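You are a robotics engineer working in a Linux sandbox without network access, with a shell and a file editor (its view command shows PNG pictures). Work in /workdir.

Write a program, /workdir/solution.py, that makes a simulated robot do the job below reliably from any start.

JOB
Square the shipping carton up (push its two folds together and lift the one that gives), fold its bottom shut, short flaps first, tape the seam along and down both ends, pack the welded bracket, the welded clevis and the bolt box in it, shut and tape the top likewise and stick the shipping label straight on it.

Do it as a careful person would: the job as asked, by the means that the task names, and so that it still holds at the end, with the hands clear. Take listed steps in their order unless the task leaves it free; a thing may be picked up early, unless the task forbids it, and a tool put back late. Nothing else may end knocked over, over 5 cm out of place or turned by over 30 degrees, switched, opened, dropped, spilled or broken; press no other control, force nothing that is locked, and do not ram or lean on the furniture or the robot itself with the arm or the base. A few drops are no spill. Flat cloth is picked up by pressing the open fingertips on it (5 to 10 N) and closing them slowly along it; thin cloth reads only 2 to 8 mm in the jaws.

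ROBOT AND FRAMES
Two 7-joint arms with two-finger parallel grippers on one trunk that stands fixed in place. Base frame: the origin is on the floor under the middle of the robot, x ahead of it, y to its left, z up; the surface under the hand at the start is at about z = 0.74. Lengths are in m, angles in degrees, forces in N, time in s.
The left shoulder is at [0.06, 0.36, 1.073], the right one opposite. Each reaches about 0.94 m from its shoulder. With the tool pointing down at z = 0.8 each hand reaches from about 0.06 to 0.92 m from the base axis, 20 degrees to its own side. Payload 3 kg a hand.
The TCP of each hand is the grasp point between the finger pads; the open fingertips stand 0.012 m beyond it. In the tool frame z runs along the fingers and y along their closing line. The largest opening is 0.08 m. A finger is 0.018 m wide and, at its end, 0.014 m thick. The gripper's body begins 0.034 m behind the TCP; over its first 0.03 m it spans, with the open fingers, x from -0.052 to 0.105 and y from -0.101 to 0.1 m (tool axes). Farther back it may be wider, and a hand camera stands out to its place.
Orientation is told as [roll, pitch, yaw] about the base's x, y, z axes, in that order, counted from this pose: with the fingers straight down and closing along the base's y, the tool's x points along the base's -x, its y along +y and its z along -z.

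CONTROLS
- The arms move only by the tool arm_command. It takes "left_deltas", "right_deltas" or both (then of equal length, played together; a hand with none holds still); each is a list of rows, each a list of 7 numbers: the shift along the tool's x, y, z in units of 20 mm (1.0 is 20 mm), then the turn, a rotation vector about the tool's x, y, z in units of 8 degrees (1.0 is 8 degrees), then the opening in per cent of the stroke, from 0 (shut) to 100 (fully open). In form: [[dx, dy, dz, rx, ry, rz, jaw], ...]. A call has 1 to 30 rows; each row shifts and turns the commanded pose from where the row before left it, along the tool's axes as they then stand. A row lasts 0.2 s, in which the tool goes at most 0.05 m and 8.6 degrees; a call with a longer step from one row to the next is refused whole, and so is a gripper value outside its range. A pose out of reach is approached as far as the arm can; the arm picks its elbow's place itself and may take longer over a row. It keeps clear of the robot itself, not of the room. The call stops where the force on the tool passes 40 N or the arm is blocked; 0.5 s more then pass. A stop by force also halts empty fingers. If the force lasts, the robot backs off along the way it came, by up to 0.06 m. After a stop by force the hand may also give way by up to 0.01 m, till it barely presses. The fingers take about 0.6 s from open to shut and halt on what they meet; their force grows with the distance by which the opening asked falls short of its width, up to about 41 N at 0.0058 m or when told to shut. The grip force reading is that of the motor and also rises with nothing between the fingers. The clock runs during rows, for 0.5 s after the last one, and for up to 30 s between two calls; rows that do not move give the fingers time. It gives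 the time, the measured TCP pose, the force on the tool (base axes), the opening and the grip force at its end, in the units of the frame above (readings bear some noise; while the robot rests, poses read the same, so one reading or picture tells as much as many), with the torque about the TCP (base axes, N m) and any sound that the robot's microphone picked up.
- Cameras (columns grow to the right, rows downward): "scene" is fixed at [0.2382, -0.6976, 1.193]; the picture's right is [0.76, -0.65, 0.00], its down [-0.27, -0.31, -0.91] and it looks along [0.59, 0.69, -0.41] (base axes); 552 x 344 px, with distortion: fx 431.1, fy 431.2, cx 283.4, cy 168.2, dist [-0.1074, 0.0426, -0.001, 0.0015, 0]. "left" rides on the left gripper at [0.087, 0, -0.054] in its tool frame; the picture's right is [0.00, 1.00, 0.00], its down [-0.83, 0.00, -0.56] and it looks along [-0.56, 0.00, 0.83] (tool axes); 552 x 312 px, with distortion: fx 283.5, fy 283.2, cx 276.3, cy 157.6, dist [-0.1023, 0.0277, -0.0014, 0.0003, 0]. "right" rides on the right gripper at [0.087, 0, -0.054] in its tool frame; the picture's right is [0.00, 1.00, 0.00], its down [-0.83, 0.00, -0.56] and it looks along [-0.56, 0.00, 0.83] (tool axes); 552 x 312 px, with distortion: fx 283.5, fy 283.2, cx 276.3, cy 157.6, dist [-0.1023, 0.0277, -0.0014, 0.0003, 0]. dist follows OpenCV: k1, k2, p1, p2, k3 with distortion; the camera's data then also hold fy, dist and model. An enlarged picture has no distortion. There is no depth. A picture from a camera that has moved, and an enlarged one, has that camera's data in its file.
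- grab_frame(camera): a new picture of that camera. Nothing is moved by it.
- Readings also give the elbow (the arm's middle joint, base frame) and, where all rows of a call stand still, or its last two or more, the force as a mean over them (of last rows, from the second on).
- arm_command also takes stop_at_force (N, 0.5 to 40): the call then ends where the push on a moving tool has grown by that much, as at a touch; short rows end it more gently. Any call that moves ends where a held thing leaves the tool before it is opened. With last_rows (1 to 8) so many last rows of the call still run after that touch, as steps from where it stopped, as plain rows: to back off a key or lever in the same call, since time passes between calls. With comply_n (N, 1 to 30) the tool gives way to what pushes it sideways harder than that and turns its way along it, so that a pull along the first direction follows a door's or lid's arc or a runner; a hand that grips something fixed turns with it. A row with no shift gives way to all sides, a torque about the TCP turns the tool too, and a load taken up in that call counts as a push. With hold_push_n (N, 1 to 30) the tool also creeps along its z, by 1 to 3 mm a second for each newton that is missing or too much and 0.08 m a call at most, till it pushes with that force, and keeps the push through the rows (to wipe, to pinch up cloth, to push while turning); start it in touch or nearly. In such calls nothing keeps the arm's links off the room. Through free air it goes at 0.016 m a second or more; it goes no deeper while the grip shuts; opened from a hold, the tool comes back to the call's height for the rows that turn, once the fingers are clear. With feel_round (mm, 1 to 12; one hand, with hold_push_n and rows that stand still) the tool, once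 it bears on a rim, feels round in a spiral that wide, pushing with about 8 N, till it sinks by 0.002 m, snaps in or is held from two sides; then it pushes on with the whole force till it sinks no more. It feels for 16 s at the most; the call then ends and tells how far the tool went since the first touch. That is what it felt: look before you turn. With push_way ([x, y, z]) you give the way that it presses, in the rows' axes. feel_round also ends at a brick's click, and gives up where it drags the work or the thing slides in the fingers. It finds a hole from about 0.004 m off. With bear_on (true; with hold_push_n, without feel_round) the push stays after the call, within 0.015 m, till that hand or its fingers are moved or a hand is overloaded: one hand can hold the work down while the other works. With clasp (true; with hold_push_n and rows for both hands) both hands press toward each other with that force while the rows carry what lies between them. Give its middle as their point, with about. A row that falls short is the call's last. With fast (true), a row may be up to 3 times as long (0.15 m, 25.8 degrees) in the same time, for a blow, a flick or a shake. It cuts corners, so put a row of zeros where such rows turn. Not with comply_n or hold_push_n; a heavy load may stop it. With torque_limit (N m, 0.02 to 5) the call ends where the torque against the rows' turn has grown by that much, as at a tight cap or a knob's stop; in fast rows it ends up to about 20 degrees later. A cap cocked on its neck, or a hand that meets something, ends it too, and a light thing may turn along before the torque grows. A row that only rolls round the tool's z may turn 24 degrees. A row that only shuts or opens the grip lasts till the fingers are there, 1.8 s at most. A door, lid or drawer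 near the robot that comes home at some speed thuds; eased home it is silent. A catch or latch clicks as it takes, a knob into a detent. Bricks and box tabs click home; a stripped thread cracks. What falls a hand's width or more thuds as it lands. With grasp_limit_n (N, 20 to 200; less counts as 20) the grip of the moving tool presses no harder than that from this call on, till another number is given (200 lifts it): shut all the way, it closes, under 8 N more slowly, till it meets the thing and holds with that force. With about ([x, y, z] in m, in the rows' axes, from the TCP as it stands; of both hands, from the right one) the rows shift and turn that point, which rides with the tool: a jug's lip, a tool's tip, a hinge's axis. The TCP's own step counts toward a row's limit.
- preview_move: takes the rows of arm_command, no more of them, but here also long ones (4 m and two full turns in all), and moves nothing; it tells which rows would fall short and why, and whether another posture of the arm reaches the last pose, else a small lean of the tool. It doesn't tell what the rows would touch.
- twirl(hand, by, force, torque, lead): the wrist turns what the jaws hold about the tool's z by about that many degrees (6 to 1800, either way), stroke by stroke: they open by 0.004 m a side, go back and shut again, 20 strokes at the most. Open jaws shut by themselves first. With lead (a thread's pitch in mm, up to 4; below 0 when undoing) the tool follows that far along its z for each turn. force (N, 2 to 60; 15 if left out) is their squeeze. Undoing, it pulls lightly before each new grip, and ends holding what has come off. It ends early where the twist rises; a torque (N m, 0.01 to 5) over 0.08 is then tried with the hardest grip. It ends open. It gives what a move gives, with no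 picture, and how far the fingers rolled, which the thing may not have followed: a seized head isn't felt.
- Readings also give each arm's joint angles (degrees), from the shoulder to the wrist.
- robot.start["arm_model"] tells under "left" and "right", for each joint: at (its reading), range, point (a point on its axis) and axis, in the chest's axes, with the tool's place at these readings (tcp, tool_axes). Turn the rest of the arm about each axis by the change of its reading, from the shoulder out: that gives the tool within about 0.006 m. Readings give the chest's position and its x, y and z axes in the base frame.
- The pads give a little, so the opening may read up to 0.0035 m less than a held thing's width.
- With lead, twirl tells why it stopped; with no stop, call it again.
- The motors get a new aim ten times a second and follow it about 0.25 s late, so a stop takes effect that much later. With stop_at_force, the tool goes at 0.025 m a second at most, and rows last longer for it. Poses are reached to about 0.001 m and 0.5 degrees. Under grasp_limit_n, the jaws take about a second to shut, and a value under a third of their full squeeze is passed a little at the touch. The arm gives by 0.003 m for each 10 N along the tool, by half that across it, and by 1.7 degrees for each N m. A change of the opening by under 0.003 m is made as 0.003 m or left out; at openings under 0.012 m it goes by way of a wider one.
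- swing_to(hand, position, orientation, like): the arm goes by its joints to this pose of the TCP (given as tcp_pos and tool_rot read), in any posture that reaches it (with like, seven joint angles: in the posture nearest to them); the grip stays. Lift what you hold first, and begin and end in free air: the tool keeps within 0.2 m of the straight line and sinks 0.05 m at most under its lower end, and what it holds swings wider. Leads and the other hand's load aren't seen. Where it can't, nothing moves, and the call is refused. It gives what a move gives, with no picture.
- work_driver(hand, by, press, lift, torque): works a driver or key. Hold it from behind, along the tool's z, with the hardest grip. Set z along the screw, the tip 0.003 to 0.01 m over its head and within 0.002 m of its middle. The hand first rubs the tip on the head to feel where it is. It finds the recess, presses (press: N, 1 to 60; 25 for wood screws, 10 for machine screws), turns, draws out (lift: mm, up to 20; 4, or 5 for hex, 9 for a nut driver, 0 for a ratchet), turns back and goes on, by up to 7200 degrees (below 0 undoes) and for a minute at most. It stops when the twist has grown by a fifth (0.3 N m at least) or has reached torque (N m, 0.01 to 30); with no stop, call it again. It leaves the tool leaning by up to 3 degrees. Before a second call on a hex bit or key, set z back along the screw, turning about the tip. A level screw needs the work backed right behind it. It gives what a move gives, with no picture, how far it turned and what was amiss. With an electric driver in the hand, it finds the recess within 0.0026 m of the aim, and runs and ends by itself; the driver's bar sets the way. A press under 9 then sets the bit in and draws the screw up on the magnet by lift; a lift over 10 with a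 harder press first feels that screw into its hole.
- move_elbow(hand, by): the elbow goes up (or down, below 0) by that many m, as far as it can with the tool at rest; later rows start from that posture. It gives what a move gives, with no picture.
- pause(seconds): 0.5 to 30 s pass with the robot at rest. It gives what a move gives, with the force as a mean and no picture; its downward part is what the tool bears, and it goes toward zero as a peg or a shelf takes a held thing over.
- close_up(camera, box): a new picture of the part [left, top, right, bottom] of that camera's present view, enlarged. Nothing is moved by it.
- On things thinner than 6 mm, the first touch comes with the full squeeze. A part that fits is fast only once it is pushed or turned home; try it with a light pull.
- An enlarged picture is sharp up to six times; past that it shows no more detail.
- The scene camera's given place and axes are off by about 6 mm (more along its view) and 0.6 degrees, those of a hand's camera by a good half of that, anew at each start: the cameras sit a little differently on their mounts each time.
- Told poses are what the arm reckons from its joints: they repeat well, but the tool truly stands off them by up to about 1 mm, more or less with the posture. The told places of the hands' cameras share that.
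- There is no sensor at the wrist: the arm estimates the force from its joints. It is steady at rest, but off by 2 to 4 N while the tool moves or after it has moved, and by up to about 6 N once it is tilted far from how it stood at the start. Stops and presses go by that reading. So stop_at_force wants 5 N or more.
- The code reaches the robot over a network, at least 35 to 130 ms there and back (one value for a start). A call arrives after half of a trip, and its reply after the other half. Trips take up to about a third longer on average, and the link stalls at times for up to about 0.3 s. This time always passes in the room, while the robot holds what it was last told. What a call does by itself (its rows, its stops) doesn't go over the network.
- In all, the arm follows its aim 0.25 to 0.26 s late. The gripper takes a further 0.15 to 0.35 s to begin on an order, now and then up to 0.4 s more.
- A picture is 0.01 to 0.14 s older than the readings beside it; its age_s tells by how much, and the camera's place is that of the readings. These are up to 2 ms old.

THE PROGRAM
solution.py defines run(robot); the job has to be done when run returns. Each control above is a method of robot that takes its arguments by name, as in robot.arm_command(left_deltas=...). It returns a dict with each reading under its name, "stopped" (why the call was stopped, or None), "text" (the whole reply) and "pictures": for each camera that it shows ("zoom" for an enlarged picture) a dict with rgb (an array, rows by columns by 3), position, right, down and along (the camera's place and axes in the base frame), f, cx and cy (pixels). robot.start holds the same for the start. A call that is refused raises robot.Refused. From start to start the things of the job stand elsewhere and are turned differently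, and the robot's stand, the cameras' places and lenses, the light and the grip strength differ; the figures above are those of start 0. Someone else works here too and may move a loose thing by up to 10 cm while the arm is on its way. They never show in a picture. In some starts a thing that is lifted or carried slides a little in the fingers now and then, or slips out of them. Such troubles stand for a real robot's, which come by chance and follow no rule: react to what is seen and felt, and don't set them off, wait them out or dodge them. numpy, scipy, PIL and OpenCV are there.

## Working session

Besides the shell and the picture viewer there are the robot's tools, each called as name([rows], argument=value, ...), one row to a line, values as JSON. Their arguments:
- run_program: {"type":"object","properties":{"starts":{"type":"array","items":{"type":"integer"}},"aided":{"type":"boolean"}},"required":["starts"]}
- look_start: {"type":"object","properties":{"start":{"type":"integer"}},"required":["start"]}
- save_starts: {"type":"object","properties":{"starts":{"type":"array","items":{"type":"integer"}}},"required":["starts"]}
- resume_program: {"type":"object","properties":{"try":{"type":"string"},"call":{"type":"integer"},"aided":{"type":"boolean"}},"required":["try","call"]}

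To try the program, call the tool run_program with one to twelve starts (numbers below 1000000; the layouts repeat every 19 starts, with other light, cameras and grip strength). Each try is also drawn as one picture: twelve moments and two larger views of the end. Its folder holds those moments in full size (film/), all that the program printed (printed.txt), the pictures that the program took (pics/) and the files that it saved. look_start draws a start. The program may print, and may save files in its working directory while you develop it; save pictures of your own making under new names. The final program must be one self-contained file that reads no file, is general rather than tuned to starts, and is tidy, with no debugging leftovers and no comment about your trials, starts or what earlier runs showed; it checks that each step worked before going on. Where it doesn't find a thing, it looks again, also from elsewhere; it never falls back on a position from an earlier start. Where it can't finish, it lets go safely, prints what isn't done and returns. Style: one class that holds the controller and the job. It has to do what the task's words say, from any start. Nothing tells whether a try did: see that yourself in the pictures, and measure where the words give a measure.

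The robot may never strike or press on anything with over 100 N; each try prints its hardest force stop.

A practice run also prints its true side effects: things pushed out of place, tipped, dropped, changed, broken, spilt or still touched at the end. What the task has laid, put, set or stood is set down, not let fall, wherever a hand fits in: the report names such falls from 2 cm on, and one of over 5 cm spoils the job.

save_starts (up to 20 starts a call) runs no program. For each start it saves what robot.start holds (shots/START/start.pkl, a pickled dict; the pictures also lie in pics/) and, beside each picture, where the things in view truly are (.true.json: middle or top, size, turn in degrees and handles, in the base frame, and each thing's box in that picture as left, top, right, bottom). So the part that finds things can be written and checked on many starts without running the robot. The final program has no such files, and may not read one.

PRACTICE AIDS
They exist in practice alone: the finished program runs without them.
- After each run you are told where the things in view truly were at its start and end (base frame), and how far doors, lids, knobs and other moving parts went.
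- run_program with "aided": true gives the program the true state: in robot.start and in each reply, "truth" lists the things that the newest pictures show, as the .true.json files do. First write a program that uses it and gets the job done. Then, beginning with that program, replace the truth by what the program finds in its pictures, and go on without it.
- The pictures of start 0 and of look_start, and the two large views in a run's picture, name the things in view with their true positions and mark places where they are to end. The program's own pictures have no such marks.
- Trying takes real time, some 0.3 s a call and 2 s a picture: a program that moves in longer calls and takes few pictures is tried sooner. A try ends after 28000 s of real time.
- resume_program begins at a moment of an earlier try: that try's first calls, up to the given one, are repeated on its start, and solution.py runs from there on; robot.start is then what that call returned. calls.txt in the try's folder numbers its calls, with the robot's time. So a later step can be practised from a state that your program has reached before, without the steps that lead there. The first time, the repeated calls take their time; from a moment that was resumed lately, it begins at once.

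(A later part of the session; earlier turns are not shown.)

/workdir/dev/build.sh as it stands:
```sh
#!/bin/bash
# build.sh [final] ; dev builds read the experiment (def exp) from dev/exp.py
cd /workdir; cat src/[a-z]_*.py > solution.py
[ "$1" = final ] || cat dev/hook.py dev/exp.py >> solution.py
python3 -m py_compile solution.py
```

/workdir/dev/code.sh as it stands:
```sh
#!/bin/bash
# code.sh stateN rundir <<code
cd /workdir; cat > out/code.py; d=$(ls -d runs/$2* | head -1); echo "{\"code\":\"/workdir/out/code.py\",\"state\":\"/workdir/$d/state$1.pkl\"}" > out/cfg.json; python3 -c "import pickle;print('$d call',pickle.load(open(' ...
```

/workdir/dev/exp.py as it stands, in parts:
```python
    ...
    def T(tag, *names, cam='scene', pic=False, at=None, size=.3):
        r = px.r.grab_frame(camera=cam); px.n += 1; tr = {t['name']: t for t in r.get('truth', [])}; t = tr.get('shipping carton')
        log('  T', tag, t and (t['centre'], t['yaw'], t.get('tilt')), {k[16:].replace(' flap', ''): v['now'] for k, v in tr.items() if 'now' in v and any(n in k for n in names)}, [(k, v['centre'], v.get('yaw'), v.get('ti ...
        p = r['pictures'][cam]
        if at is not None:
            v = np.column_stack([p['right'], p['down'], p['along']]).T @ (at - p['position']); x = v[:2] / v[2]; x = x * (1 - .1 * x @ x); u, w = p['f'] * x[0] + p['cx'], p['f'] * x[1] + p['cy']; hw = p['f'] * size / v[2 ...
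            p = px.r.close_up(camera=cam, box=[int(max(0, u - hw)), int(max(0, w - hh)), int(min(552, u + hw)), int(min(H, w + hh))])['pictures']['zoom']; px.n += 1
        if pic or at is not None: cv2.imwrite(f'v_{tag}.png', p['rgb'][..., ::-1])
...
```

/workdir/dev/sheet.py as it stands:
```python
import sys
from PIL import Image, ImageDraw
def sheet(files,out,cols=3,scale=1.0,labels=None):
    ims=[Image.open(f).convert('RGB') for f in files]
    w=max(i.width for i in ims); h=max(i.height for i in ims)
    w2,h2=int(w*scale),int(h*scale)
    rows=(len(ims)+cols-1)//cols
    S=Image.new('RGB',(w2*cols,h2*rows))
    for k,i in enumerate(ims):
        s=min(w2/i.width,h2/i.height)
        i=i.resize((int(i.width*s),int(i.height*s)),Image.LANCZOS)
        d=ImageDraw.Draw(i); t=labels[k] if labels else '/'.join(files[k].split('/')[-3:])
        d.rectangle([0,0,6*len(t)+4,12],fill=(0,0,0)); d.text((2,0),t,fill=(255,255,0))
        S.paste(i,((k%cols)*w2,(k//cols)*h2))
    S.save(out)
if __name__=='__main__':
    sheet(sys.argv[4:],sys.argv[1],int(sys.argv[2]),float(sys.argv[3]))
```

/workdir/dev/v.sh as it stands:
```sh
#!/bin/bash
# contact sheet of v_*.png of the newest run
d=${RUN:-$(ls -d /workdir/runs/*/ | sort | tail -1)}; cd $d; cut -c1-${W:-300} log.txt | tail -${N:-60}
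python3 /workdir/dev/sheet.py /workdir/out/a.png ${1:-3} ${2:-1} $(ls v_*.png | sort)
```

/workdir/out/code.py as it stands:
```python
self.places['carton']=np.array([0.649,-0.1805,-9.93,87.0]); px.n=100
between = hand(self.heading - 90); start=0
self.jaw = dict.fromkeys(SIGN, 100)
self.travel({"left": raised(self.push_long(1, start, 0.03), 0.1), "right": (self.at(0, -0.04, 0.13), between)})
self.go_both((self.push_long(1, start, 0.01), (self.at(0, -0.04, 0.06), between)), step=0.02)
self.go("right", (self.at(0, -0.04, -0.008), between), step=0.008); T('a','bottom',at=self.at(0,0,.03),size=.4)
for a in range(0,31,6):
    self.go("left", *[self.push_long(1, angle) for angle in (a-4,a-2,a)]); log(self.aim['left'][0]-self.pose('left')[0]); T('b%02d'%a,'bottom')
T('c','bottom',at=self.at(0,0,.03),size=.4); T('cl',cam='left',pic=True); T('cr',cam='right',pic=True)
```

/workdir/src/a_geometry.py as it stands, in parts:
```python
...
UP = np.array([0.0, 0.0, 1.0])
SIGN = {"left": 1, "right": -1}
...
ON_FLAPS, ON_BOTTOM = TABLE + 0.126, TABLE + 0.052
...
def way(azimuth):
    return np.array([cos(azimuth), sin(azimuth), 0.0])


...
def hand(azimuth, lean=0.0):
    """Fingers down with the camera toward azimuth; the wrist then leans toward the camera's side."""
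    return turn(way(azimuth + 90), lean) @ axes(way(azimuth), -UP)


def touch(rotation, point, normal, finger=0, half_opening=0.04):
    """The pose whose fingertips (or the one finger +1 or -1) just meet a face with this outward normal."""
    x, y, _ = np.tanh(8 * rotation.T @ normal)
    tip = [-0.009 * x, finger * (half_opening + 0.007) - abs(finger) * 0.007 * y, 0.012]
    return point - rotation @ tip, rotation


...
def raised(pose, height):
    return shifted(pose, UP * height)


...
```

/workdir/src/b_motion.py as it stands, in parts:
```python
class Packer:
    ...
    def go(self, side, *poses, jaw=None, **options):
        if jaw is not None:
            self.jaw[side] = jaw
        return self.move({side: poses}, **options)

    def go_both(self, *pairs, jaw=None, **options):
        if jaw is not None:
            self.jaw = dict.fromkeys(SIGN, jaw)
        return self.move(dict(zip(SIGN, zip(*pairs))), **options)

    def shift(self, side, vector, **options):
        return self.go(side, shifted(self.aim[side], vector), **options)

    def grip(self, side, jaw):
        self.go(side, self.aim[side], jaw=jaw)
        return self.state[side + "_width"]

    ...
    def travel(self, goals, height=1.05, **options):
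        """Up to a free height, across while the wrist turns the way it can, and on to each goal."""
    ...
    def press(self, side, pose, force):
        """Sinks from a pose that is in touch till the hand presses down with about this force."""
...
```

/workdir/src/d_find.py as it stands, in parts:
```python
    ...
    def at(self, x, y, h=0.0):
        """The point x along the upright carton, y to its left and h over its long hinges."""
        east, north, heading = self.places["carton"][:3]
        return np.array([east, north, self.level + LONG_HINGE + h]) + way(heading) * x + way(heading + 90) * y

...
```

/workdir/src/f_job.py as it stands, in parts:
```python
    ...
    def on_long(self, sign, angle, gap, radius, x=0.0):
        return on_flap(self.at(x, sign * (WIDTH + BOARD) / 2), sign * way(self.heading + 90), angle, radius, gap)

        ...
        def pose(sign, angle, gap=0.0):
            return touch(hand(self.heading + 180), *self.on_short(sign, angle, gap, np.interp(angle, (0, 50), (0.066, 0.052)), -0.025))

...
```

```bash
cd /workdir; cat dev/hook.py dev/exp.py dev/ed.py; cat dev/off.py; grep -n "def \|^class" dev/lib0.py; echo ----; tail -32 runs/028_start0/solution.py; echo; tail -45 runs/044_start0/solution.py
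```

```text
# ======== development hook (not part of the final program)
import pickle, sys, json, os, traceback, time
np.set_printoptions(precision=4, suppress=True, linewidth=200)
LOG = open('log.txt', 'w')
def log(*a): print(*a, file=LOG, flush=True)
def f1(v, n=1, k=1): return ','.join(f'{x*k:.{n}f}' for x in v)
class Proxy:
    def __init__(s, robot, n=0):
        s.r = robot; s.start = robot.start; s.Refused = robot.Refused; s.n = n; s.truth = {}; s.shots = []; s.job = None
    def __getattr__(s, name):
        def call(**k):
            st = [f.name for f in traceback.extract_stack()[:-1] if f.name not in ('run', 'move', 'go', 'go_both', 'shift', '<module>', '<listcomp>', '<dictcomp>', '<lambda>', 'wrapped', 'attempt', 'exp')]
            try: r = getattr(s.r, name)(**k)
            except s.Refused as e: log('REFUSED', name, e); raise
            s.n += 1
            if name == 'grab_frame':
                s.truth = {t['name']: t for t in r.get('truth', [])}
                s.shots.append((s.n, k['camera'], {a: b for a, b in s.job.state.items() if a not in ('pictures', 'text', 'arm_model', 'truth')}, r['pictures'][k['camera']], s.truth, st[-3:]))
                log(f"#{s.n} pic{len(s.shots)-1} {k['camera']}")
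            else:
                notes = [l[:170] for l in r['text'].split('\n') if not l.startswith(('left_', 'right_', 'time_s', 'chest', 'left joints', 'right joints', 'stops so far')) and l.strip()]
                out = f"#{s.n} {r['time_s']:.0f} {'/'.join(st[-2:])}"
                for h in SIGN:
                    if h + '_deltas' in k or k.get('hand') == h:
                        out += f" {h[0].upper()} {f1(r[h+'_tcp_pos'],0,1e3)} F{f1(r[h+'_force'],0)} w{r[h+'_width']*1e3:.1f} q{f1(r[h+'_joint angles'],0)}"
                log(out, *(['!!', *notes] if notes else []))
            return r
        return call
    def save(s):
        sh = [(n, c, st, {**p, 'rgb': cv2.imencode('.png', p['rgb'])[1]}, t, w) for n, c, st, p, t, w in s.shots]
        pickle.dump({'shots': sh, 'grey': s.job.grey, 'mount': s.job.mount}, open('shots.pkl', 'wb'))
NAMES = {'bracket': 'welded bracket', 'clevis': 'welded clevis', 'bolt box': 'bolt box', 'feeder': 'label feeder', 'gun': 'red tape gun', 'label': 'shipping label'}
def run(robot):
    cfg = json.load(open('/workdir/out/cfg.json'))
    saved = pickle.load(open(cfg['state'], 'rb')) if cfg.get('state') else None
    px = Proxy(robot, saved['n'] if saved else 0); job = Packer(px); px.job = job
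    if saved: job.__dict__.update(saved['vars'])
    try: exp(job, px, cfg)
    except Exception: log(traceback.format_exc()); print(traceback.format_exc().strip().split("\n")[-1][:100])
    finally: px.save()
def exp(j, px, cfg):
    def watch(name):
        f = getattr(j, name)
        def wrapped(*a, **k):
            r = f(*a, **k)
            show = lambda v: None if v is None else np.round(v, 4)
            if name in ('find_lying', 'find_standing'):
                log('  >>', name, a, show(j.places['carton']), show(r) if name == 'find_standing' else '', 'match %.2f' % j.last_match)
                t = px.truth.get('shipping carton')
                if t: log('     truth', t['centre'], t['yaw'], t.get('tilt'), {k[16:].replace(' flap', ''): v['now'] for k, v in px.truth.items() if 'now' in v and 'carton' in k})
            elif name == 'search': j.last_match = r[1]
            elif name == 'spot':
                t = px.truth.get(NAMES[a[1]]); log('  >> spot', a[1], show(r), 'match %.2f' % j.last_match, 'truth', t and (t['centre'], t['yaw'], t.get('tilt')))
            return r
        setattr(j, name, wrapped)
    for name in ('find_lying', 'find_standing', 'search', 'spot'): watch(name)
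    lg = j.let_go
    def let_go(): log('  !! LET GO', traceback.format_exc()[-400:]); lg()
    j.let_go = let_go
    def T(tag, *names, cam='scene', pic=False, at=None, size=.3):
        r = px.r.grab_frame(camera=cam); px.n += 1; tr = {t['name']: t for t in r.get('truth', [])}; t = tr.get('shipping carton')
        log('  T', tag, t and (t['centre'], t['yaw'], t.get('tilt')), {k[16:].replace(' flap', ''): v['now'] for k, v in tr.items() if 'now' in v and any(n in k for n in names)}, [(k, v['centre'], v.get('yaw'), v.get('tilt')) for k, v in tr.items() if 'now' not in v and 'centre' in v and any(n in k for n in names)], 'L', j.state['left_force'], 'R', j.state['right_force'])
        p = r['pictures'][cam]
        if at is not None:
            v = np.column_stack([p['right'], p['down'], p['along']]).T @ (at - p['position']); x = v[:2] / v[2]; x = x * (1 - .1 * x @ x); u, w = p['f'] * x[0] + p['cx'], p['f'] * x[1] + p['cy']; hw = p['f'] * size / v[2] / 2; H = p['rgb'].shape[0]; hh = hw * H / 552
            p = px.r.close_up(camera=cam, box=[int(max(0, u - hw)), int(max(0, w - hh)), int(min(552, u + hw)), int(min(H, w + hh))])['pictures']['zoom']; px.n += 1
        if pic or at is not None: cv2.imwrite(f'v_{tag}.png', p['rgb'][..., ::-1])
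    j.T = T
    if cfg.get('code'):
        j.aim = {s: j.pose(s) if np.linalg.norm(j.pose(s)[0] - j.aim[s][0]) > .012 else j.aim[s] for s in SIGN}
        exec(open(cfg['code']).read(), {**globals(), 'j': j, 'self': j, 'px': px, 'T': T}); return
    steps = j.steps()
    for i in range(cfg.get('first', 0), cfg.get('last', 99) + 1):
        if i >= len(steps): break
        pickle.dump({'n': px.n, 'vars': {k: v for k, v in j.__dict__.items() if k not in ('robot', 'state') and not callable(v)}}, open(f'state{i}.pkl', 'wb'))
        log(f'==== step {i} {steps[i][0]} after call {px.n}', {k: np.round(v, 3).tolist() for k, v in j.places.items()}, j.front_edge, j.left_edge)
        steps[i][1]()
    pickle.dump({'n': px.n, 'vars': {k: v for k, v in j.__dict__.items() if k not in ('robot', 'state') and not callable(v)}}, open(f'state{i+1}.pkl', 'wb'))
    log('==== end after call', px.n)
    j.rest('left', 'right')
"""from ed import R ; R(file_letter, old, new)"""
import glob
def R(letter,old,new,count=1):
    p=glob.glob(f'/workdir/src/{letter}_*.py')[0]; s=open(p).read()
    assert s.count(old)>=1,('missing',old[:60]); assert count!=1 or s.count(old)==1,('many',old[:60])
    open(p,'w').write(s.replace(old,new))
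def F(letter,name,new):
    """replaces the whole method/function"""
    import re
    p=glob.glob(f'/workdir/src/{letter}_*.py')[0]; s=open(p).read()
    m=re.search(r'^( *)def '+name+r'\(',s,re.M); ind=m.group(1)
    e=re.search(r'\n\n+(?='+ind+r'\S|\S|\Z)',s[m.start():]); end=m.start()+e.start() if e else len(s)
    open(p,'w').write(s[:m.start()]+new.strip('\n')+s[end:])
"""offline replay of a run's pictures: j,V,S=load(dir)"""
import sys,pickle,time,glob; sys.path.insert(0,'/workdir/dev')
from PIL import Image
exec(''.join(open(f).read() for f in sorted(glob.glob('/workdir/src/[a-z]_*.py'))))
np.set_printoptions(precision=4,suppress=True,linewidth=200)
NAMES = {'bracket': 'welded bracket', 'clevis': 'welded clevis', 'bolt box': 'bolt box', 'feeder': 'label feeder', 'gun': 'red tape gun', 'label': 'shipping label'}
class Fake:
    def grab_frame(s,camera): return {'pictures':{camera:s.pic}}
def load(d,only=None):
    d=glob.glob(f'/workdir/runs/{d}*')[0]; D=pickle.load(open(d+'/shots.pkl','rb')); r=Fake(); r.start=D['shots'][0][2]; j=Packer(r); j.mount=D['mount']; j.grey=dict(D['grey']); V=[]
    for i,(n,c,st,p,t,w) in enumerate(D['shots']):
        if only is not None and i not in only: V.append(None); continue
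        r.pic={**p,'rgb':cv2.imdecode(p['rgb'],1)}; j.state=st; v=j.shoot(c); v['truth']=t; v['where']=w; v['n']=n
        v['rgb']=cv2.undistort(r.pic['rgb'],v['lens'],np.array(p['dist'])); V.append(v)
    return j,V
def overlay(j,v,groups=(),S=1.5,text='',mask=None):
    im=v['rgb'] if mask is None else np.dstack([(j.colour(v,mask)*255).astype(np.uint8)]*3)
    im=cv2.resize(im,None,fx=S,fy=S,interpolation=cv2.INTER_CUBIC)
    for sol in groups:
        px=j.project(v,np.vstack(sol)); w,n=j.silhouette(px,[len(s) for s in sol])
        for q in (w@px+.5)*S-.5:
            if abs(q).max()<5000: cv2.circle(im,(int(q[0]*8),int(q[1]*8)),6,(255,0,255),-1,cv2.LINE_AA,3)
    h=cv2.resize((~v['open']).astype(np.uint8),None,fx=S,fy=S)>0; im[h]=im[h]*.6
    cv2.putText(im,str(text),(4,14),0,.5,(255,255,0)); return im
def sheet(ims,cols=2):
    ims=list(ims)+[ims[0]*0]*(-len(ims)%cols); Image.fromarray(np.vstack([np.hstack(ims[i:i+cols]) for i in range(0,len(ims),cols)])).save('/workdir/out/a.png')
def alltruth(V):
    T={}
    for v in V:
        if v: T.update(v['truth'])
    return T
def state(d,i):
    d=glob.glob(f'/workdir/runs/{d}*')[0]; j=Packer.__new__(Packer); j.__dict__.update(pickle.load(open(f'{d}/state{i}.pkl','rb'))['vars']); return j
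6:def rpy(r): return Rot.from_euler('xyz',r,degrees=True).as_matrix()@R0
7:def unit(v): v=np.array(v,float); return v/np.linalg.norm(v)
8:def frame(z,y):
10:def rot(axis,deg): return Rot.from_rotvec(unit(axis)*np.radians(deg)).as_matrix()
12:class J:
13:    def __init__(s,robot):
19:    def log(s,*a,**k): print(*a,file=s.f,flush=True,**k)
20:    def pose(s,h): return np.array(s.s[h+'_tcp_pos']),rpy(s.s[h+'_tool_rot'])
21:    def rows(s,h,way,jaw=None,step=.04,turn=8):
35:    def show(s,h,tag=''):
39:    def both(s,wl,wr,jl=None,jr=None,tag='',**k):
45:    def by(s,h,d,R=None,**k): return s.go(h,s.cmd[h][0]+d,R,**k)
46:    def path(s,h,way,jaw=None,step=.04,turn=8,tag='',**k):
53:    def go(s,h,p=None,R=None,**k): return s.path(h,[(p,R)],**k)
54:    def grip(s,h,jaw,**k): return s.go(h,jaw=jaw,tag='grip',**k)
55:    def swing(s,h,p,R,like=None):
59:    def save(s,p,name):
62:    def zoom(s,cam,box,name):
64:    def pic(s,cam,name):
66:    def truth(s,*names,short=False):
72:    def look_pose(s,eye,at,right):
75:    def zoom_at(s,cam,at,size,name):
81:    def T(s,name): return next((t for t in s.last.get('truth',[]) if t['name']==('shipping carton '+name).strip()),None)
82:    def arc(s,f,n,**k):
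84:    def move2(s,a,b,step=.04,**k):
90:    def ang(s,*n):
92:def clasp(c,gap,ang,beta=42):
98:def counter():
102:def shortflap(c,zh,s,h,g=25):
109:def longflap(c,zh,th,r=.055,beta=50,extra=0,half=.073):
117:def az(a): return np.array([np.cos(np.radians(a)),np.sin(np.radians(a)),0])
118:def hand(cam_az,lean=0):
120:def touch(R,point,m,side=0,half=.04):
123:class Box:
124:    def __init__(s,c,a,zw): s.c=np.array([c[0],c[1],zw]); s.a=a; s.e1=az(a); s.e2=az(a+90)
125:    def at(s,x,y,h=0): return s.c+s.e1*x+s.e2*y+UP*(.051+h)
126:    def short(s,sg,th,r=.05,off=0,lean=15,g=22,lat=.012):
129:    def long(s,sg,th,r=.055,off=0,lean=50,x=0):
132:def up(P,h): return P[0]+UP*h,P[1]
133:def boxof(j,zw=.866):
135:def F(j,tag,*n,pic=True):
139:def gunpose(B,x,h,gam,y=0):
142:def jawpath(j,h,way,**k):
147:def hold(B,th,x=-.07,r=.055,off=0,lean=25,cross=60):
151:def gunpush(B,x,h,gam,ang,F=8,pt=(-.195,-.0335)):
156:def flipposes(c,a,phi,beta,gap):
162:def spread(B,sg,s,r=.058,off=0,lean=15):
165:def lift(B,sg,s,off=0,lean=35):
170:def short1(B,sg,th,off=0):
173:def catch(B,th,x=-.07,off=0):
176:def across(B,x=-.075,h=0): 
178:def press(j,h,P,F,lim=.012):
185:def pinchpose(tip,a,th):
----
class Box:
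    def __init__(s,c,a,zw): s.c=np.array([c[0],c[1],zw]); s.a=a; s.e1=az(a); s.e2=az(a+90)
    def at(s,x,y,h=0): return s.c+s.e1*x+s.e2*y+UP*(.051+h)
    def short(s,sg,th,r=.05,off=0,lean=15,g=22,lat=.012):
        t=np.radians(th); n=s.e1*sg; m=n*np.cos(t)+UP*np.sin(t); d=-n*np.sin(t)+UP*np.cos(t); R=hand(s.a+g-90*sg,lean)
        return touch(R,s.at(sg*.108,sg*lat,-.004)+r*d+m*(.002+off),m,-np.sign(R[:,1]@n))
    def long(s,sg,th,r=.055,off=0,lean=50,x=0):
        t=np.radians(th); n=s.e2*sg; m=n*np.cos(t)+UP*np.sin(t); d=-n*np.sin(t)+UP*np.cos(t)
        return touch(hand(s.a+90*sg,lean),s.at(x,sg*.073)+r*d+m*(.002+off),m)
def up(P,h): return P[0]+UP*h,P[1]
def boxof(j,zw=.866):
    f=j.T(''); a=(f['yaw']+90)%180-90; n=az(a+90); c=np.array(f['centre']); return Box(c+n*.0735*(1 if (np.array([.65,-.17,0])-c)@n>0 else -1),a,zw)
def F(j,tag,*n,pic=True):
    j.log(tag,j.s['time_s'],j.s['left_force'],j.s['right_force'],j.s['stopped'] or '','REACH' if 'reach' in j.s['text'] else '',end=' '); j.pic('scene',tag) if pic else setattr(j,'last',j.r.grab_frame(camera='scene')); j.truth(*(n or ['bottom flap']),short=True)
    t=j.T(''); t and j.log('      ',t['centre'],t['yaw'],t.get('tilt'))
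    assert not j.s['stopped']
def run(robot):
    j=J(robot); show=j.show; j.show=lambda *a:None
    B=Box([.6471,-.1679],-20,.866); R=hand(B.a-90); j.jaw={'left':100,'right':100}
    j.move2(up(B.long(1,0,off=.06,lean=55),.08),(B.at(0,-.04,.11),R)); j.move2(B.long(1,0,r=.066,off=.015,lean=55),(B.at(0,-.04,.06),R))
    j.go('right',B.at(0,-.04,.012-.002),step=.008); F(j,'c2')
    j.go('right',B.at(0,-.04,.012-.02),step=.005); F(j,'c3')
    P=lambda t:B.long(1,t,lean=55,r=np.interp(t,[0,50,90],[.066,.048,.048]))
    th0=0; j.go('left',*B.long(1,0,r=.066,off=.002,lean=55))
    for th in(15,30,50):
        j.path('left',[P(t) for t in np.linspace(th0,th,6)[1:]]); th0=th; F(j,'d%03d'%th)
    j.by('right',[0,0,.12],step=.02); F(j,'e0')
    j.move2(P(50),up(B.long(-1,0,off=.06,lean=55),.1)); j.move2(P(50),B.long(-1,0,off=.012,lean=55,r=.066)); j.move2(P(50),B.long(-1,0,off=.002,lean=55,r=.066)); F(j,'e1')
    Q=lambda t:B.long(-1,t,lean=55,r=np.interp(t,[0,50,90],[.066,.048,.048]))
    j.arc(lambda t:(P(50+20*t),Q(50*t)),10); F(j,'f0')
    j.arc(lambda t:(P(70+22*t),Q(50+42*t)),10); F(j,'f1')
    j.arc(lambda t:(up(P(92-50*t),.01*t),up(Q(92-50*t),.01*t)),8); F(j,'f2')

    d=0; f0=j.s[h+'_force'][2]*0
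    for k in range(3):
        f=j.s[h+'_force'][2]-f0
        if abs(f-F)<2: break
        d=np.clip(d+(F-f)/2400,-lim,lim); j.go(h,*up(P,-d),step=.003)
    return d
def run(robot):
    j=J(robot); show=j.show; j.show=lambda h,*a:(show(h,*a) if j.s['stopped'] or 'reach' in j.s['text'] or 'short' in j.s['text'] else 0)
    B=Box([.6503,-.1847],-4,.792); j.jaw={'left':100,'right':100}
    P=lambda t,sg=1,**k:B.long(sg,t,lean=np.interp(t,[-30,0],[35,50]),r=np.interp(t,[0,50,90],[.066,.05,.05]),**k)
    j.cmd['left']=B.long(1,28,lean=55,r=.056)
    j.go('right',*up(P(-32,-1,off=.02),.08)); j.go('right',*P(-32,-1,off=.008),step=.02)
    j.path('right',[P(t,-1) for t in np.linspace(-32,28,11)[1:]]); F(j,'a0','top flap',pic=False)
    j.arc(lambda t:(P(28+32*t),P(28+32*t,-1)),6); F(j,'a1','top flap',pic=False)
    j.jaw['right']=60
    j.arc(lambda t:(P(60+33*t),P(60+33*t,-1)),6); F(j,'a2','top flap')
    press(j,'right',P(93,-1),10)
    j.path('left',[up(P(t),.004) for t in(80,65,50,35,18)]); j.go('left',*up(P(18,off=.01),.02),jaw=0); F(j,'a3','top flap',pic=False)
    j.go('left',*catch(B,18,off=.012)); F(j,'a4','top flap')
    j.path('left',[catch(B,t) for t in np.linspace(18,88,13)]); F(j,'a5','top flap')
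    j.go('left',*across(B,h=.001),jaw=45,step=.005); press(j,'left',across(B),11); F(j,'a6','top flap')
    j.by('right',[0,-.02,.1],step=.02); F(j,'a7','top flap'); B=boxof(j,.792); B=Box(B.c+B.e2*.003,B.a,.792-.0015); j.log(B.c,B.a)
    g=np.array([.6948,-.480,.769]); j.go('right',g+[0,0,.15],hand(190),jaw=100); j.go('right',g,step=.02); j.grip('right',0); show('right','gun'); j.by('right',[0,0,.2])
    j.go('right',[.62,-.40,1.03],gunpose(B,0,0,60)[1]); j.go('right',*gunpose(B,.135,.08,5,-.1)); show('right','b')
    def go(W,tag='',**k):
        j.path('right',W,step=.008,**k); f=np.array(j.s['right_force']); p,R=j.pose('right'); r=p+R@[-.195,-.0335,0]-B.at(0,0,.002)
        j.log(tag,j.s['time_s'],'at %.1f %.1f'%(r@B.e1*1e3,r[2]*1e3),'F %.1f %.1f'%(f@B.e1,f[2]),'L',j.s['left_force'],[l[:90] for l in j.s['text'].split('\n') if 'heard' in l or 'stopped' in l or 'reach' in l],np.round(j.s['right_joint angles']))
        assert not j.s['stopped']
    G=lambda *a,**k:gunpush(B,*a,**k)
    j.go('right',*gunpose(B,.14,.03,-5)); go([G(.135,-.07,-10,0,0)],'near'); go([G(.1235,-.07,-10,0)],'touch'); j.pic('scene','b0')
    for h in(-.05,-.025,-.002): go([G(.1235,h,-10,0)],'wall')
    go([G(.111+.0125*np.cos(np.radians(t)),.0125*np.sin(np.radians(t)),-10,t,F=6) for t in range(10,91,10)],'edge')
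    for x,g in((.09,-8),(.05,-5),(.0,0)): go([G(x,.012,g,90)],'top')
    F(j,'b1','top flap'); j.by('left',[0,0,.03],step=.01); F(j,'b2','top flap',pic=False)
    j.jaw['left']=100; Q=B.long(1,90,r=.024,lean=45); j.path('left',[(j.cmd['left'][0]+B.e2*.06,None),up(Q,.03)]); j.go('left',*up(Q,-.001),step=.01); press(j,'left',Q,15); F(j,'b3','top flap',pic=False)
    for x,g in((-.05,10),(-.107,20)): go([G(x,.012,g,90)],'top')
    go([G(-.115,.013,25,90,0),G(-.127,.008,35,90,0),G(-.132,-.006,48,90,0),G(-.132,-.02,48,90,0)],'edge')
    go([G(-.118,-.02,48,90,0)],'in'); go([G(-.118,-.06,48,90,0)],'down'); j.pic('scene','c0')
    for g in(41,33): go([G(-.1135,-.035,g,180,6,pt=(-.1845,-.0085))],'cut%d'%g)
    go([G(-.16,-.05,33,180,0)],'away'); go([G(-.17,.05,10,180,0)],'away'); j.by('left',[0,0,.08]); j.go('right',*G(-.05,.08,0,180,0)); j.by('right',-B.e2*.15); F(j,'c1','top flap')
    j.go('right',[.62,-.40,1.03],gunpose(B,0,0,60)[1]); j.go('right',[.68,-.45,1.0],hand(190))
    g=np.array([.6948,-.480,.769]); j.go('right',g+[0,0,.03]); j.go('right',g+[0,0,-.002],step=.005); j.grip('right',100); j.by('right',[0,0,.25])
    j.go('left',*j.look_pose(np.array([.62,.14,.95]),[.79,.14,.815],[0,-1,0])); j.pic('left','d0'); j.zoom_at('left',[.79,.14,.815],.16,'d1'); j.truth('label')
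    j.go('left',*j.look_pose(np.array([.76,.3,.87]),[.78,.14,.815],[1,0,0])); j.zoom_at('left',[.79,.14,.815],.16,'d2')
    j.go('right',*j.look_pose(B.at(0,-.05,.25),B.at(0,0,0),B.e1)); j.pic('right','d3')
```

```bash
cd /workdir; dev/code.sh 2 049_start57 <<'E'
px.n=100
self.places['carton']=np.array([0.649,-0.1805,-9.93,87]); self.level=ON_FLAPS
self.aim={s:self.pose(s) for s in SIGN}
start=0
def P(sign, angle, gap=0.0, r=None):
    rotation = hand(self.heading + 90 * sign, np.interp(angle, (-30, 0), (35, 55)))
    return touch(rotation, *self.on_long(sign, angle, gap, np.interp(angle, (0, 50), (0.069, 0.048))))
between = hand(self.heading - 90)
self.jaw = dict.fromkeys(SIGN, 100)
self.travel({"left": raised(P(1, start, 0.03), 0.1), "right": (self.at(0, -0.04, 0.13), between)})
self.go_both((P(1, start, 0.01), (self.at(0, -0.04, 0.06), between)), step=0.02)
self.go("right", (self.at(0, -0.04, -0.008), between), step=0.008)
T('a0','bottom flap')
self.go("left", *[P(1, angle) for angle in np.arange(start, 41, 4)])
T('a1','bottom flap',at=self.at(0,0,0))
self.go("left", *[P(1, angle) for angle in (44,48,52)])
T('a2','bottom flap',at=self.at(0,0,0))
for i in range(4):
    self.shift("right", UP * 0.02, step=0.02)
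    T('b%d'%i,'bottom flap',at=self.at(0,0,0) if i in(1,3) else None)
self.shift("right", UP * 0.05, step=0.02)
T('b4','bottom flap',at=self.at(0,0,0))
self.go("right", raised(P(-1, start, 0.03), 0.1), P(-1, start, 0.025), step=0.025)
T('c0','bottom flap',at=self.at(0,0,0))
self.go("right", *[P(-1, angle) for angle in np.arange(start, 21, 4)], step=0.008)
T('c1','bottom flap',at=self.at(0,0,0))
E
```

```text
runs/049_start57 call 79
```

resume_program(try="049_start57", call=100, aided=true)

```text
start 57: the program ran to its end; ended at 213 s after 29 calls; force stops 0; side effects: dp carton back bottom is still touched; dp carton front bottom is still touched; picture: runs/054_start57/film.png
truly, at the start (base frame, m): shipping carton middle [0.73, -0.075, 0.742], turned -90.0 degrees; welded bracket middle [0.712, 0.127, 0.759], turned -101.0 degrees; shipping carton inside top [0.685, -0.075, 0.818], turned -90.0 degrees; welded clevis middle [0.706, 0.284, 0.759], turned 32.0 degrees; bolt box middle [0.587, 0.106, 0.756], turned 147.0 degrees; shipping label middle [0.82, 0.14, 0.815], turned -90.0 degrees; shipping carton back bottom flap middle [0.641, -0.225, 0.751], turned to 0.0 degrees (shut 90.0, open 0.0); shipping carton front bottom flap middle [0.641, -0.075, 0.742], turned to 0.0 degrees (shut 90.0, open 0.0); shipping carton right bottom flap middle [0.645, -0.26, 0.744], turned to -0.0 degrees (shut 90.0, open 0.0); shipping carton left bottom flap middle [0.645, -0.04, 0.748], turned to 0.0 degrees (shut 90.0, open 0.0); shipping carton back wall middle [0.73, -0.225, 0.751], turned to 178.0 degrees (shut 90.0, open 0.0); shipping carton right wall middle [0.73, -0.26, 0.744], turned to 2.0 degrees (shut 90.0, open 0.0); shipping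 carton left wall middle [0.73, -0.04, 0.748], turned to 2.0 degrees (shut 90.0, open 0.0); shipping carton back top flap middle [0.819, -0.225, 0.751], turned to 0.0 degrees (shut 90.0, open 0.0); shipping carton front top flap middle [0.819, -0.075, 0.742], turned to 0.0 degrees (shut 90.0, open 0.0); shipping carton left top flap middle [0.815, -0.04, 0.748], turned to 0.0 degrees (shut 90.0, open 0.0)
truly, at the end (base frame, m): shipping carton middle [0.629, -0.266, 0.866], turned -10.0 degrees; welded bracket middle [0.578, 0.45, 0.759], turned -160.0 degrees; welded clevis middle [0.706, 0.284, 0.759], turned 32.0 degrees; bolt box middle [0.58, 0.271, 0.756], turned -160.0 degrees; shipping label middle [0.82, 0.14, 0.815], turned -90.0 degrees; shipping carton back bottom flap middle [0.655, -0.136, 0.949], turned to 34.1 degrees (shut 90.0, open 0.0); shipping carton front bottom flap middle [0.631, -0.251, 0.952], turned to 22.8 degrees (shut 90.0, open 0.0); shipping carton back wall middle [0.659, -0.115, 0.866], turned to 90.8 degrees (shut 90.0, open 0.0); shipping carton right bottom flap middle [0.716, -0.204, 0.916], turned to 86.1 degrees (shut 90.0, open 0.0); shipping carton left bottom flap middle [0.571, -0.177, 0.917], turned to 83.9 degrees (shut 90.0, open 0.0); shipping carton left wall middle [0.534, -0.17, 0.866], turned to 89.2 degrees (shut 90.0, open 0.0); shipping carton back top flap middle [0.659, -0.115, 0.778], turned to -0.5 degrees (shut 90.0, open 0.0); shipping carton front top flap middle [0.629, -0.265, 0.778], turned to 0.7 degrees (shut 90.0, open 0.0); shipping carton left top flap middle [0.534, -0.17, 0.781], turned to 0.0 degrees (shut 90.0, open 0.0); red tape gun middle [0.744, -0.456, 0.769], turned 10.0 degrees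; label feeder middle [0.846, 0.14, 0.777], turned -90.0 degrees
truly, parts that move: shipping carton back bottom flap turns from 90 (shut) to 0 (open) degrees: 0 at the start, -0.9 to 39 on the way, 34.1 at the end; shipping carton front bottom flap turns from 90 (shut) to 0 (open) degrees: 0 at the start, -1 to 22.8 on the way, 22.8 at the end; shipping carton right bottom flap turns from 90 (shut) to 0 (open) degrees: -0 at the start, -0 to 109.1 on the way, 86.1 at the end; shipping carton left bottom flap turns from 90 (shut) to 0 (open) degrees: 0 at the start, 0 to 105 on the way, 83.9 at the end; shipping carton back wall turns from 90 (shut) to 0 (open) degrees: 178 at the start, 90.8 to 178 on the way, 90.8 at the end; shipping carton right wall turns from 90 (shut) to 0 (open) degrees: 2 at the start, 2 to 89.2 on the way, 89.2 at the end; shipping carton left wall turns from 90 (shut) to 0 (open) degrees: 2 at the start, 2 to 89.2 on the way, 89.2 at the end; shipping carton back top flap turns from 90 (shut) to 0 (open) degrees: 0 at the start, -2.1 to 0.6 on the way, -0.5 at the end
```

```bash
cd /workdir; dev/v.sh 3 1
```

```text
#101 193 _run_code/travel L 670,-58,1085 F0,-1,-2 w79.5 q-14,39,51,89,31,50,-91 R 642,-219,1047 F-1,0,1 w80.0 q22,10,-9,109,2,61,-68
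#102 195 _run_module_as_main/_run_code L 666,-79,985 F0,0,-0 w79.5 q-10,47,49,91,30,42,-97 R 642,-219,977 F0,-1,1 w80.0 q22,15,-9,114,3,52,-68
#103 197 _run_module_as_main/_run_code R 643,-219,911 F3,-0,5 w80.0 q21,20,-8,116,4,43,-69
  T a0 ([0.627, -0.255, 0.866], -10.0, 90) {'back bottom': -0.9, 'front bottom': -1.0, 'right bottom': 108.1, 'left bottom': 104.3} [] L [0.6, 0.0, 0.1] R [2.6, -0.3, 5.3]
#105 200 _run_module_as_main/_run_code L 659,-127,970 F1,7,1 w79.5 q-3,51,47,87,28,39,-94
  T a1 ([0.626, -0.26, 0.866], -10.0, 89) {'back bottom': 32.5, 'front bottom': -0.2, 'right bottom': 109.1, 'left bottom': 105.0} [] L [1.1, 6.7, 0.7] R [-0.3, -4.2, 5.1]
#108 202 _run_module_as_main/_run_code L 658,-134,965 F0,5,6 w79.5 q-2,52,47,86,28,38,-94
  T a2 ([0.625, -0.263, 0.866], -10.0, 90) {'back bottom': 39.0, 'front bottom': 1.3, 'right bottom': 108.2, 'left bottom': 104.9} [] L [0.0, 5.1, 6.4] R [-0.7, -2.9, 4.7]
#111 203 _run_module_as_main/_run_code R 641,-219,929 F0,-2,1 w80.0 q21,19,-8,116,3,46,-69
  T b0 ([0.625, -0.264, 0.866], -10.0, 90) {'back bottom': 38.6, 'front bottom': 1.3, 'right bottom': 88.6, 'left bottom': 88.7} [] L [1.4, 2.6, 5.6] R [0.1, -2.3, 1.3]
#113 204 _run_module_as_main/_run_code R 642,-219,948 F1,-0,1 w80.0 q21,17,-8,115,3,48,-68
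  T b1 ([0.625, -0.265, 0.866], -10.0, 90) {'back bottom': 37.8, 'front bottom': 1.2, 'right bottom': 88.4, 'left bottom': 82.7} [] L [-0.2, 3.2, 7.4] R [1.0, -0.5, 0.6]
#116 205 _run_module_as_main/_run_code R 642,-219,968 F1,-0,-1 w80.0 q21,15,-8,114,3,50,-68
  T b2 ([0.625, -0.266, 0.866], -10.0, 90) {'back bottom': 37.1, 'front bottom': 1.2, 'right bottom': 88.4, 'left bottom': 82.5} [] L [0.0, 3.2, 6.6] R [1.3, -0.1, -1.1]
#118 206 _run_module_as_main/_run_code R 642,-220,989 F2,-0,-2 w80.0 q21,14,-8,113,2,53,-68
  T b3 ([0.625, -0.266, 0.866], -10.0, 90) {'back bottom': 36.8, 'front bottom': 1.2, 'right bottom': 88.4, 'left bottom': 82.4} [] L [0.0, 3.2, 6.9] R [1.7, -0.5, -1.6]
#121 207 _run_module_as_main/_run_code R 642,-219,1038 F1,0,-2 w80.0 q21,11,-7,110,2,60,-68
  T b4 ([0.625, -0.266, 0.866], -10.0, 90) {'back bottom': 36.4, 'front bottom': 1.2, 'right bottom': 88.4, 'left bottom': 82.3} [] L [-0.4, 3.3, 7.1] R [1.0, 0.2, -1.6]
#124 210 _run_module_as_main/_run_code R 629,-296,985 F-0,-0,-1 w80.0 q3,13,-11,122,67,66,-129
  T c0 ([0.625, -0.268, 0.866], -10.0, 90) {'back bottom': 35.1, 'front bottom': 1.2, 'right bottom': 88.3, 'left bottom': 82.0} [] L [-0.8, 3.4, 6.1] R [-0.1, -0.5, -1.1]
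#127 213 _run_module_as_main/_run_code R 638,-260,980 F-0,-14,9 w80.0 q8,15,-12,121,71,63,-129
  T c1 ([0.629, -0.266, 0.866], -10.0, 90) {'back bottom': 33.5, 'front bottom': 21.9, 'right bottom': 86.1, 'left bottom': 83.7} [] L [-2.4, 13.5, 6.9] R [-0.2, -13.7, 8.6]
```

View /workdir/out/a.png

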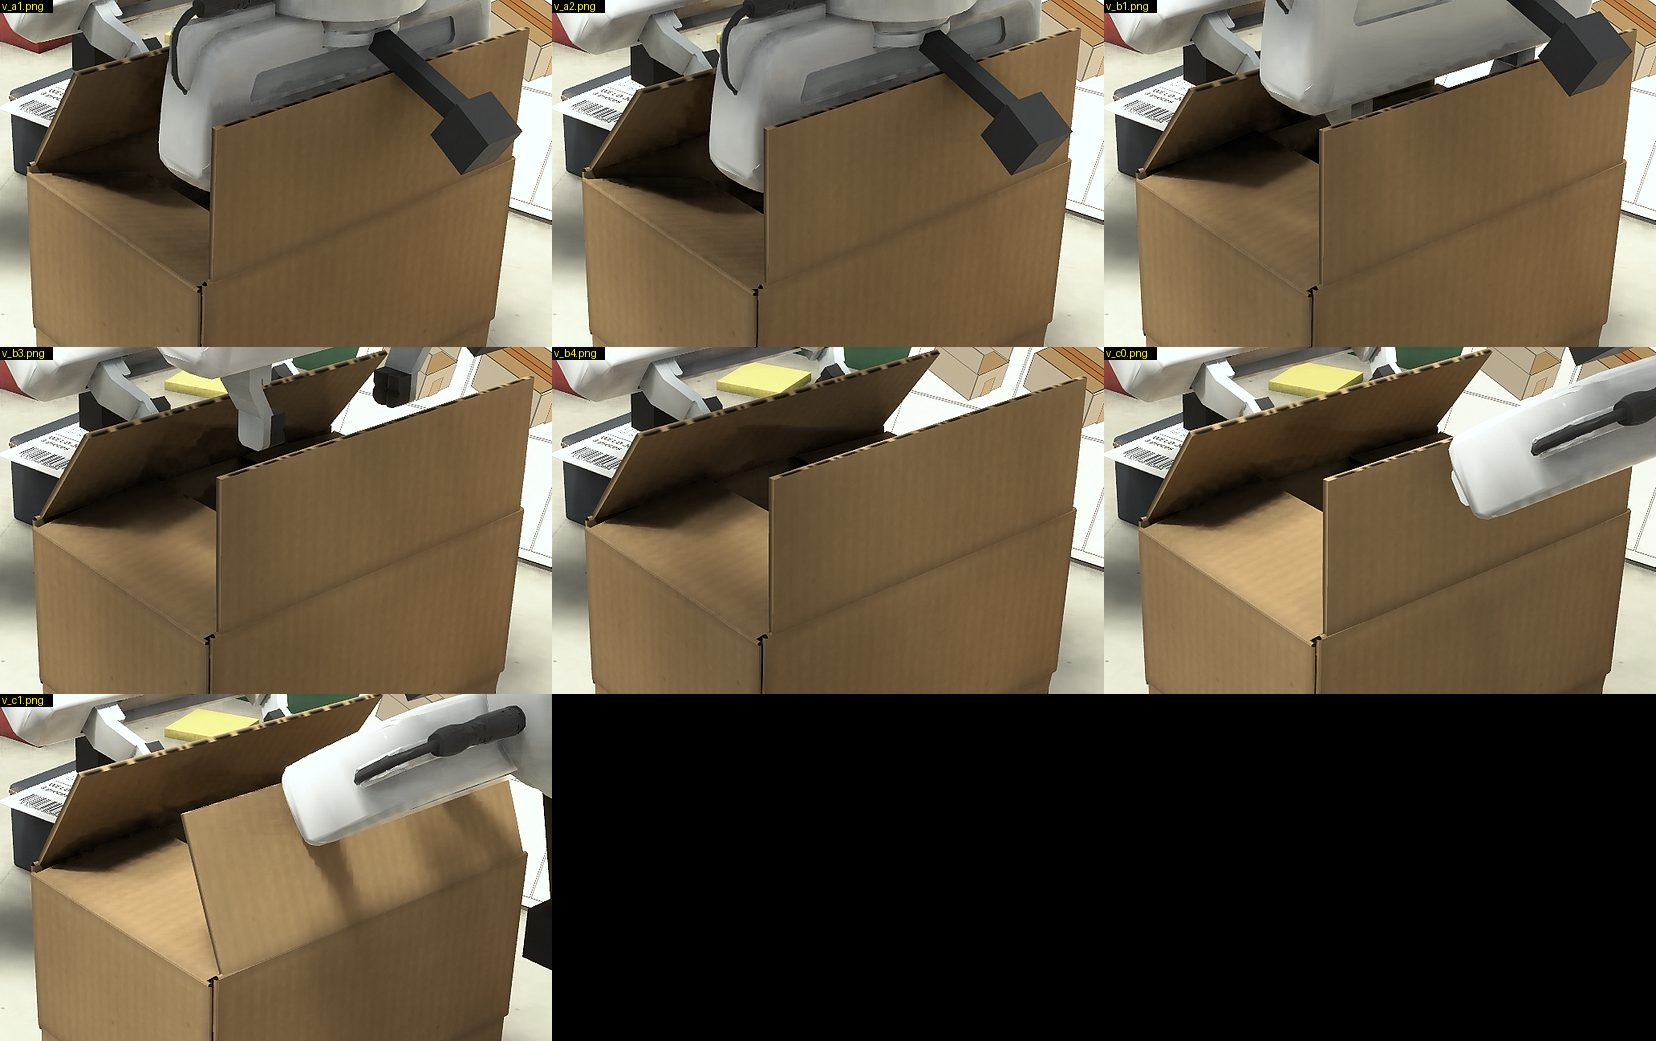

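```bash
cd /workdir
dev/code.sh 2 049_start57 <<'E'
px.n=100
self.places['carton']=np.array([0.649,-0.1805,-9.93,87]); self.level=ON_FLAPS
self.aim={s:self.pose(s) for s in SIGN}
start=0
def P(sign, angle, gap=0.0, r=None):
    rotation = hand(self.heading + 90 * sign, np.interp(angle, (-30, 0), (35, 52)))
    return touch(rotation, *self.on_long(sign, angle, gap, np.interp(angle, (0, 55), (0.069, 0.047))))
between = hand(self.heading - 90)
self.jaw = dict.fromkeys(SIGN, 100)
self.travel({"left": raised(P(1, start, 0.03), 0.1), "right": (self.at(0, -0.046, 0.13), between)})
self.go_both((P(1, start, 0.01), (self.at(0, -0.046, 0.06), between)), step=0.02)
self.go("right", (self.at(0, -0.046, -0.008), between), step=0.008)
T('a0','bottom flap')
self.go("left", *[P(1, angle) for angle in np.arange(start, 65, 4)])
T('a1','bottom flap',at=self.at(0,0,0))
self.go_both(*[(P(1, 64+16*t), (self.at(0, -0.046, -0.008+.13*t), between)) for t in (.25,.5,.75,1)])
T('b4','bottom flap',at=self.at(0,0,0))
self.go("right", raised(P(-1, start, 0.03), 0.1), P(-1, start, 0.025), step=0.025)
T('c0','bottom flap')
self.go("right", *[P(-1, angle) for angle in np.arange(start, 21, 4)], step=0.008)
T('c1','bottom flap',at=self.at(0,0,0))
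self.go("right", *[P(-1, angle) for angle in np.arange(24, 49, 4)], step=0.008)
T('c2','bottom flap')
self.go("right", *[P(-1, angle) for angle in np.arange(52, 81, 4)], step=0.008)
T('c3','bottom flap',at=self.at(0,0,0))
self.go_both(*[(P(1, angle), P(-1, angle)) for angle in (85,89,93)])
T('c4','bottom flap',at=self.at(0,0,0))
self.grip("right", 60)
self.press("right", P(-1, 93), 10)
T('c5','bottom flap')
self.go("left", *[P(1, angle, 0.003) for angle in (80, 65, 50, 35, 18)])
self.go("left", raised(P(1, 18, 0.01), 0.02), jaw=0)
T('d0','bottom flap')
slanted = hand(self.heading + 150, 25)
finger = np.sign(slanted[:, 1] @ way(self.heading + 90))
self.go("left", *[touch(slanted, *self.on_long(1, angle, gap, 0.056, -0.07), finger, 0)
                  for angle, gap in [(18, 0.012), *((angle, 0) for angle in range(18, 89, 5))]])
T('d1','bottom flap',at=self.at(0,0,0))
across = self.at(-0.075, 0, 0.002) - slanted @ [0.009, 0, 0.012], slanted
self.go("left", raised(across, 0.001), jaw=45, step=0.005)
self.press("left", across, 11)
T('d2','bottom flap',at=self.at(0,0,0))
self.shift("right", [0, -0.02, 0.1], step=0.02)
T('d3','bottom flap',at=self.at(0,0,0))
E
```

```text
runs/049_start57 call 79
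```

resume_program(try="049_start57", call=100, aided=true)

```text
start 57: the program ran to its end; ended at 233 s after 41 calls; force stops 0; side effects: dp carton back bottom is still touched; dp carton front bottom is still touched; picture: runs/055_start57/film.png
truly, at the start (base frame, m): shipping carton middle [0.73, -0.075, 0.742], turned -90.0 degrees; welded bracket middle [0.712, 0.127, 0.759], turned -101.0 degrees; shipping carton inside top [0.685, -0.075, 0.818], turned -90.0 degrees; welded clevis middle [0.706, 0.284, 0.759], turned 32.0 degrees; bolt box middle [0.587, 0.106, 0.756], turned 147.0 degrees; shipping label middle [0.82, 0.14, 0.815], turned -90.0 degrees; shipping carton back bottom flap middle [0.641, -0.225, 0.751], turned to 0.0 degrees (shut 90.0, open 0.0); shipping carton front bottom flap middle [0.641, -0.075, 0.742], turned to 0.0 degrees (shut 90.0, open 0.0); shipping carton right bottom flap middle [0.645, -0.26, 0.744], turned to -0.0 degrees (shut 90.0, open 0.0); shipping carton left bottom flap middle [0.645, -0.04, 0.748], turned to 0.0 degrees (shut 90.0, open 0.0); shipping carton back wall middle [0.73, -0.225, 0.751], turned to 178.0 degrees (shut 90.0, open 0.0); shipping carton right wall middle [0.73, -0.26, 0.744], turned to 2.0 degrees (shut 90.0, open 0.0); shipping carton left wall middle [0.73, -0.04, 0.748], turned to 2.0 degrees (shut 90.0, open 0.0); shipping carton back top flap middle [0.819, -0.225, 0.751], turned to 0.0 degrees (shut 90.0, open 0.0); shipping carton front top flap middle [0.819, -0.075, 0.742], turned to 0.0 degrees (shut 90.0, open 0.0); shipping carton left top flap middle [0.815, -0.04, 0.748], turned to 0.0 degrees (shut 90.0, open 0.0)
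truly, at the end (base frame, m): shipping carton middle [0.634, -0.258, 0.866], turned -10.0 degrees; welded bracket middle [0.578, 0.45, 0.759], turned -160.0 degrees; shipping carton inside top [0.648, -0.182, 0.911], turned -10.0 degrees; welded clevis middle [0.706, 0.284, 0.759], turned 32.0 degrees; bolt box middle [0.58, 0.271, 0.756], turned -160.0 degrees; shipping label middle [0.82, 0.14, 0.815], turned -90.0 degrees; shipping carton left bottom flap middle [0.575, -0.169, 0.913], turned to 90.0 degrees (shut 90.0, open 0.0); shipping carton left wall middle [0.538, -0.162, 0.866], turned to 90.0 degrees (shut 90.0, open 0.0); shipping carton front bottom flap middle [0.641, -0.22, 0.917], turned to 90.3 degrees (shut 90.0, open 0.0); shipping carton back bottom flap middle [0.654, -0.144, 0.917], turned to 90.3 degrees (shut 90.0, open 0.0); shipping carton back wall middle [0.661, -0.106, 0.866], turned to 90.0 degrees (shut 90.0, open 0.0); shipping carton right bottom flap middle [0.72, -0.195, 0.913], turned to 90.0 degrees (shut 90.0, open 0.0); shipping carton left top flap middle [0.538, -0.162, 0.781], turned to 0.0 degrees (shut 90.0, open 0.0); shipping carton front top flap middle [0.634, -0.255, 0.778], turned to 3.6 degrees (shut 90.0, open 0.0); shipping carton back top flap middle [0.661, -0.108, 0.778], turned to 3.3 degrees (shut 90.0, open 0.0); red tape gun middle [0.744, -0.456, 0.769], turned 10.0 degrees
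truly, parts that move: shipping carton back bottom flap turns from 90 (shut) to 0 (open) degrees: 0 at the start, -1 to 90.3 on the way, 90.3 at the end; shipping carton front bottom flap turns from 90 (shut) to 0 (open) degrees: 0 at the start, -1.1 to 90.3 on the way, 90.3 at the end; shipping carton right bottom flap turns from 90 (shut) to 0 (open) degrees: -0 at the start, -0 to 109 on the way, 90 at the end; shipping carton left bottom flap turns from 90 (shut) to 0 (open) degrees: 0 at the start, 0 to 105.2 on the way, 90 at the end; shipping carton back wall turns from 90 (shut) to 0 (open) degrees: 178 at the start, 89.7 to 178 on the way, 90 at the end; shipping carton right wall turns from 90 (shut) to 0 (open) degrees: 2 at the start, 2 to 90.3 on the way, 90 at the end; shipping carton left wall turns from 90 (shut) to 0 (open) degrees: 2 at the start, 2 to 90.3 on the way, 90 at the end; shipping carton back top flap turns from 90 (shut) to 0 (open) degrees: 0 at the start, 0 to 7.7 on the way, 3.3 at the end
```

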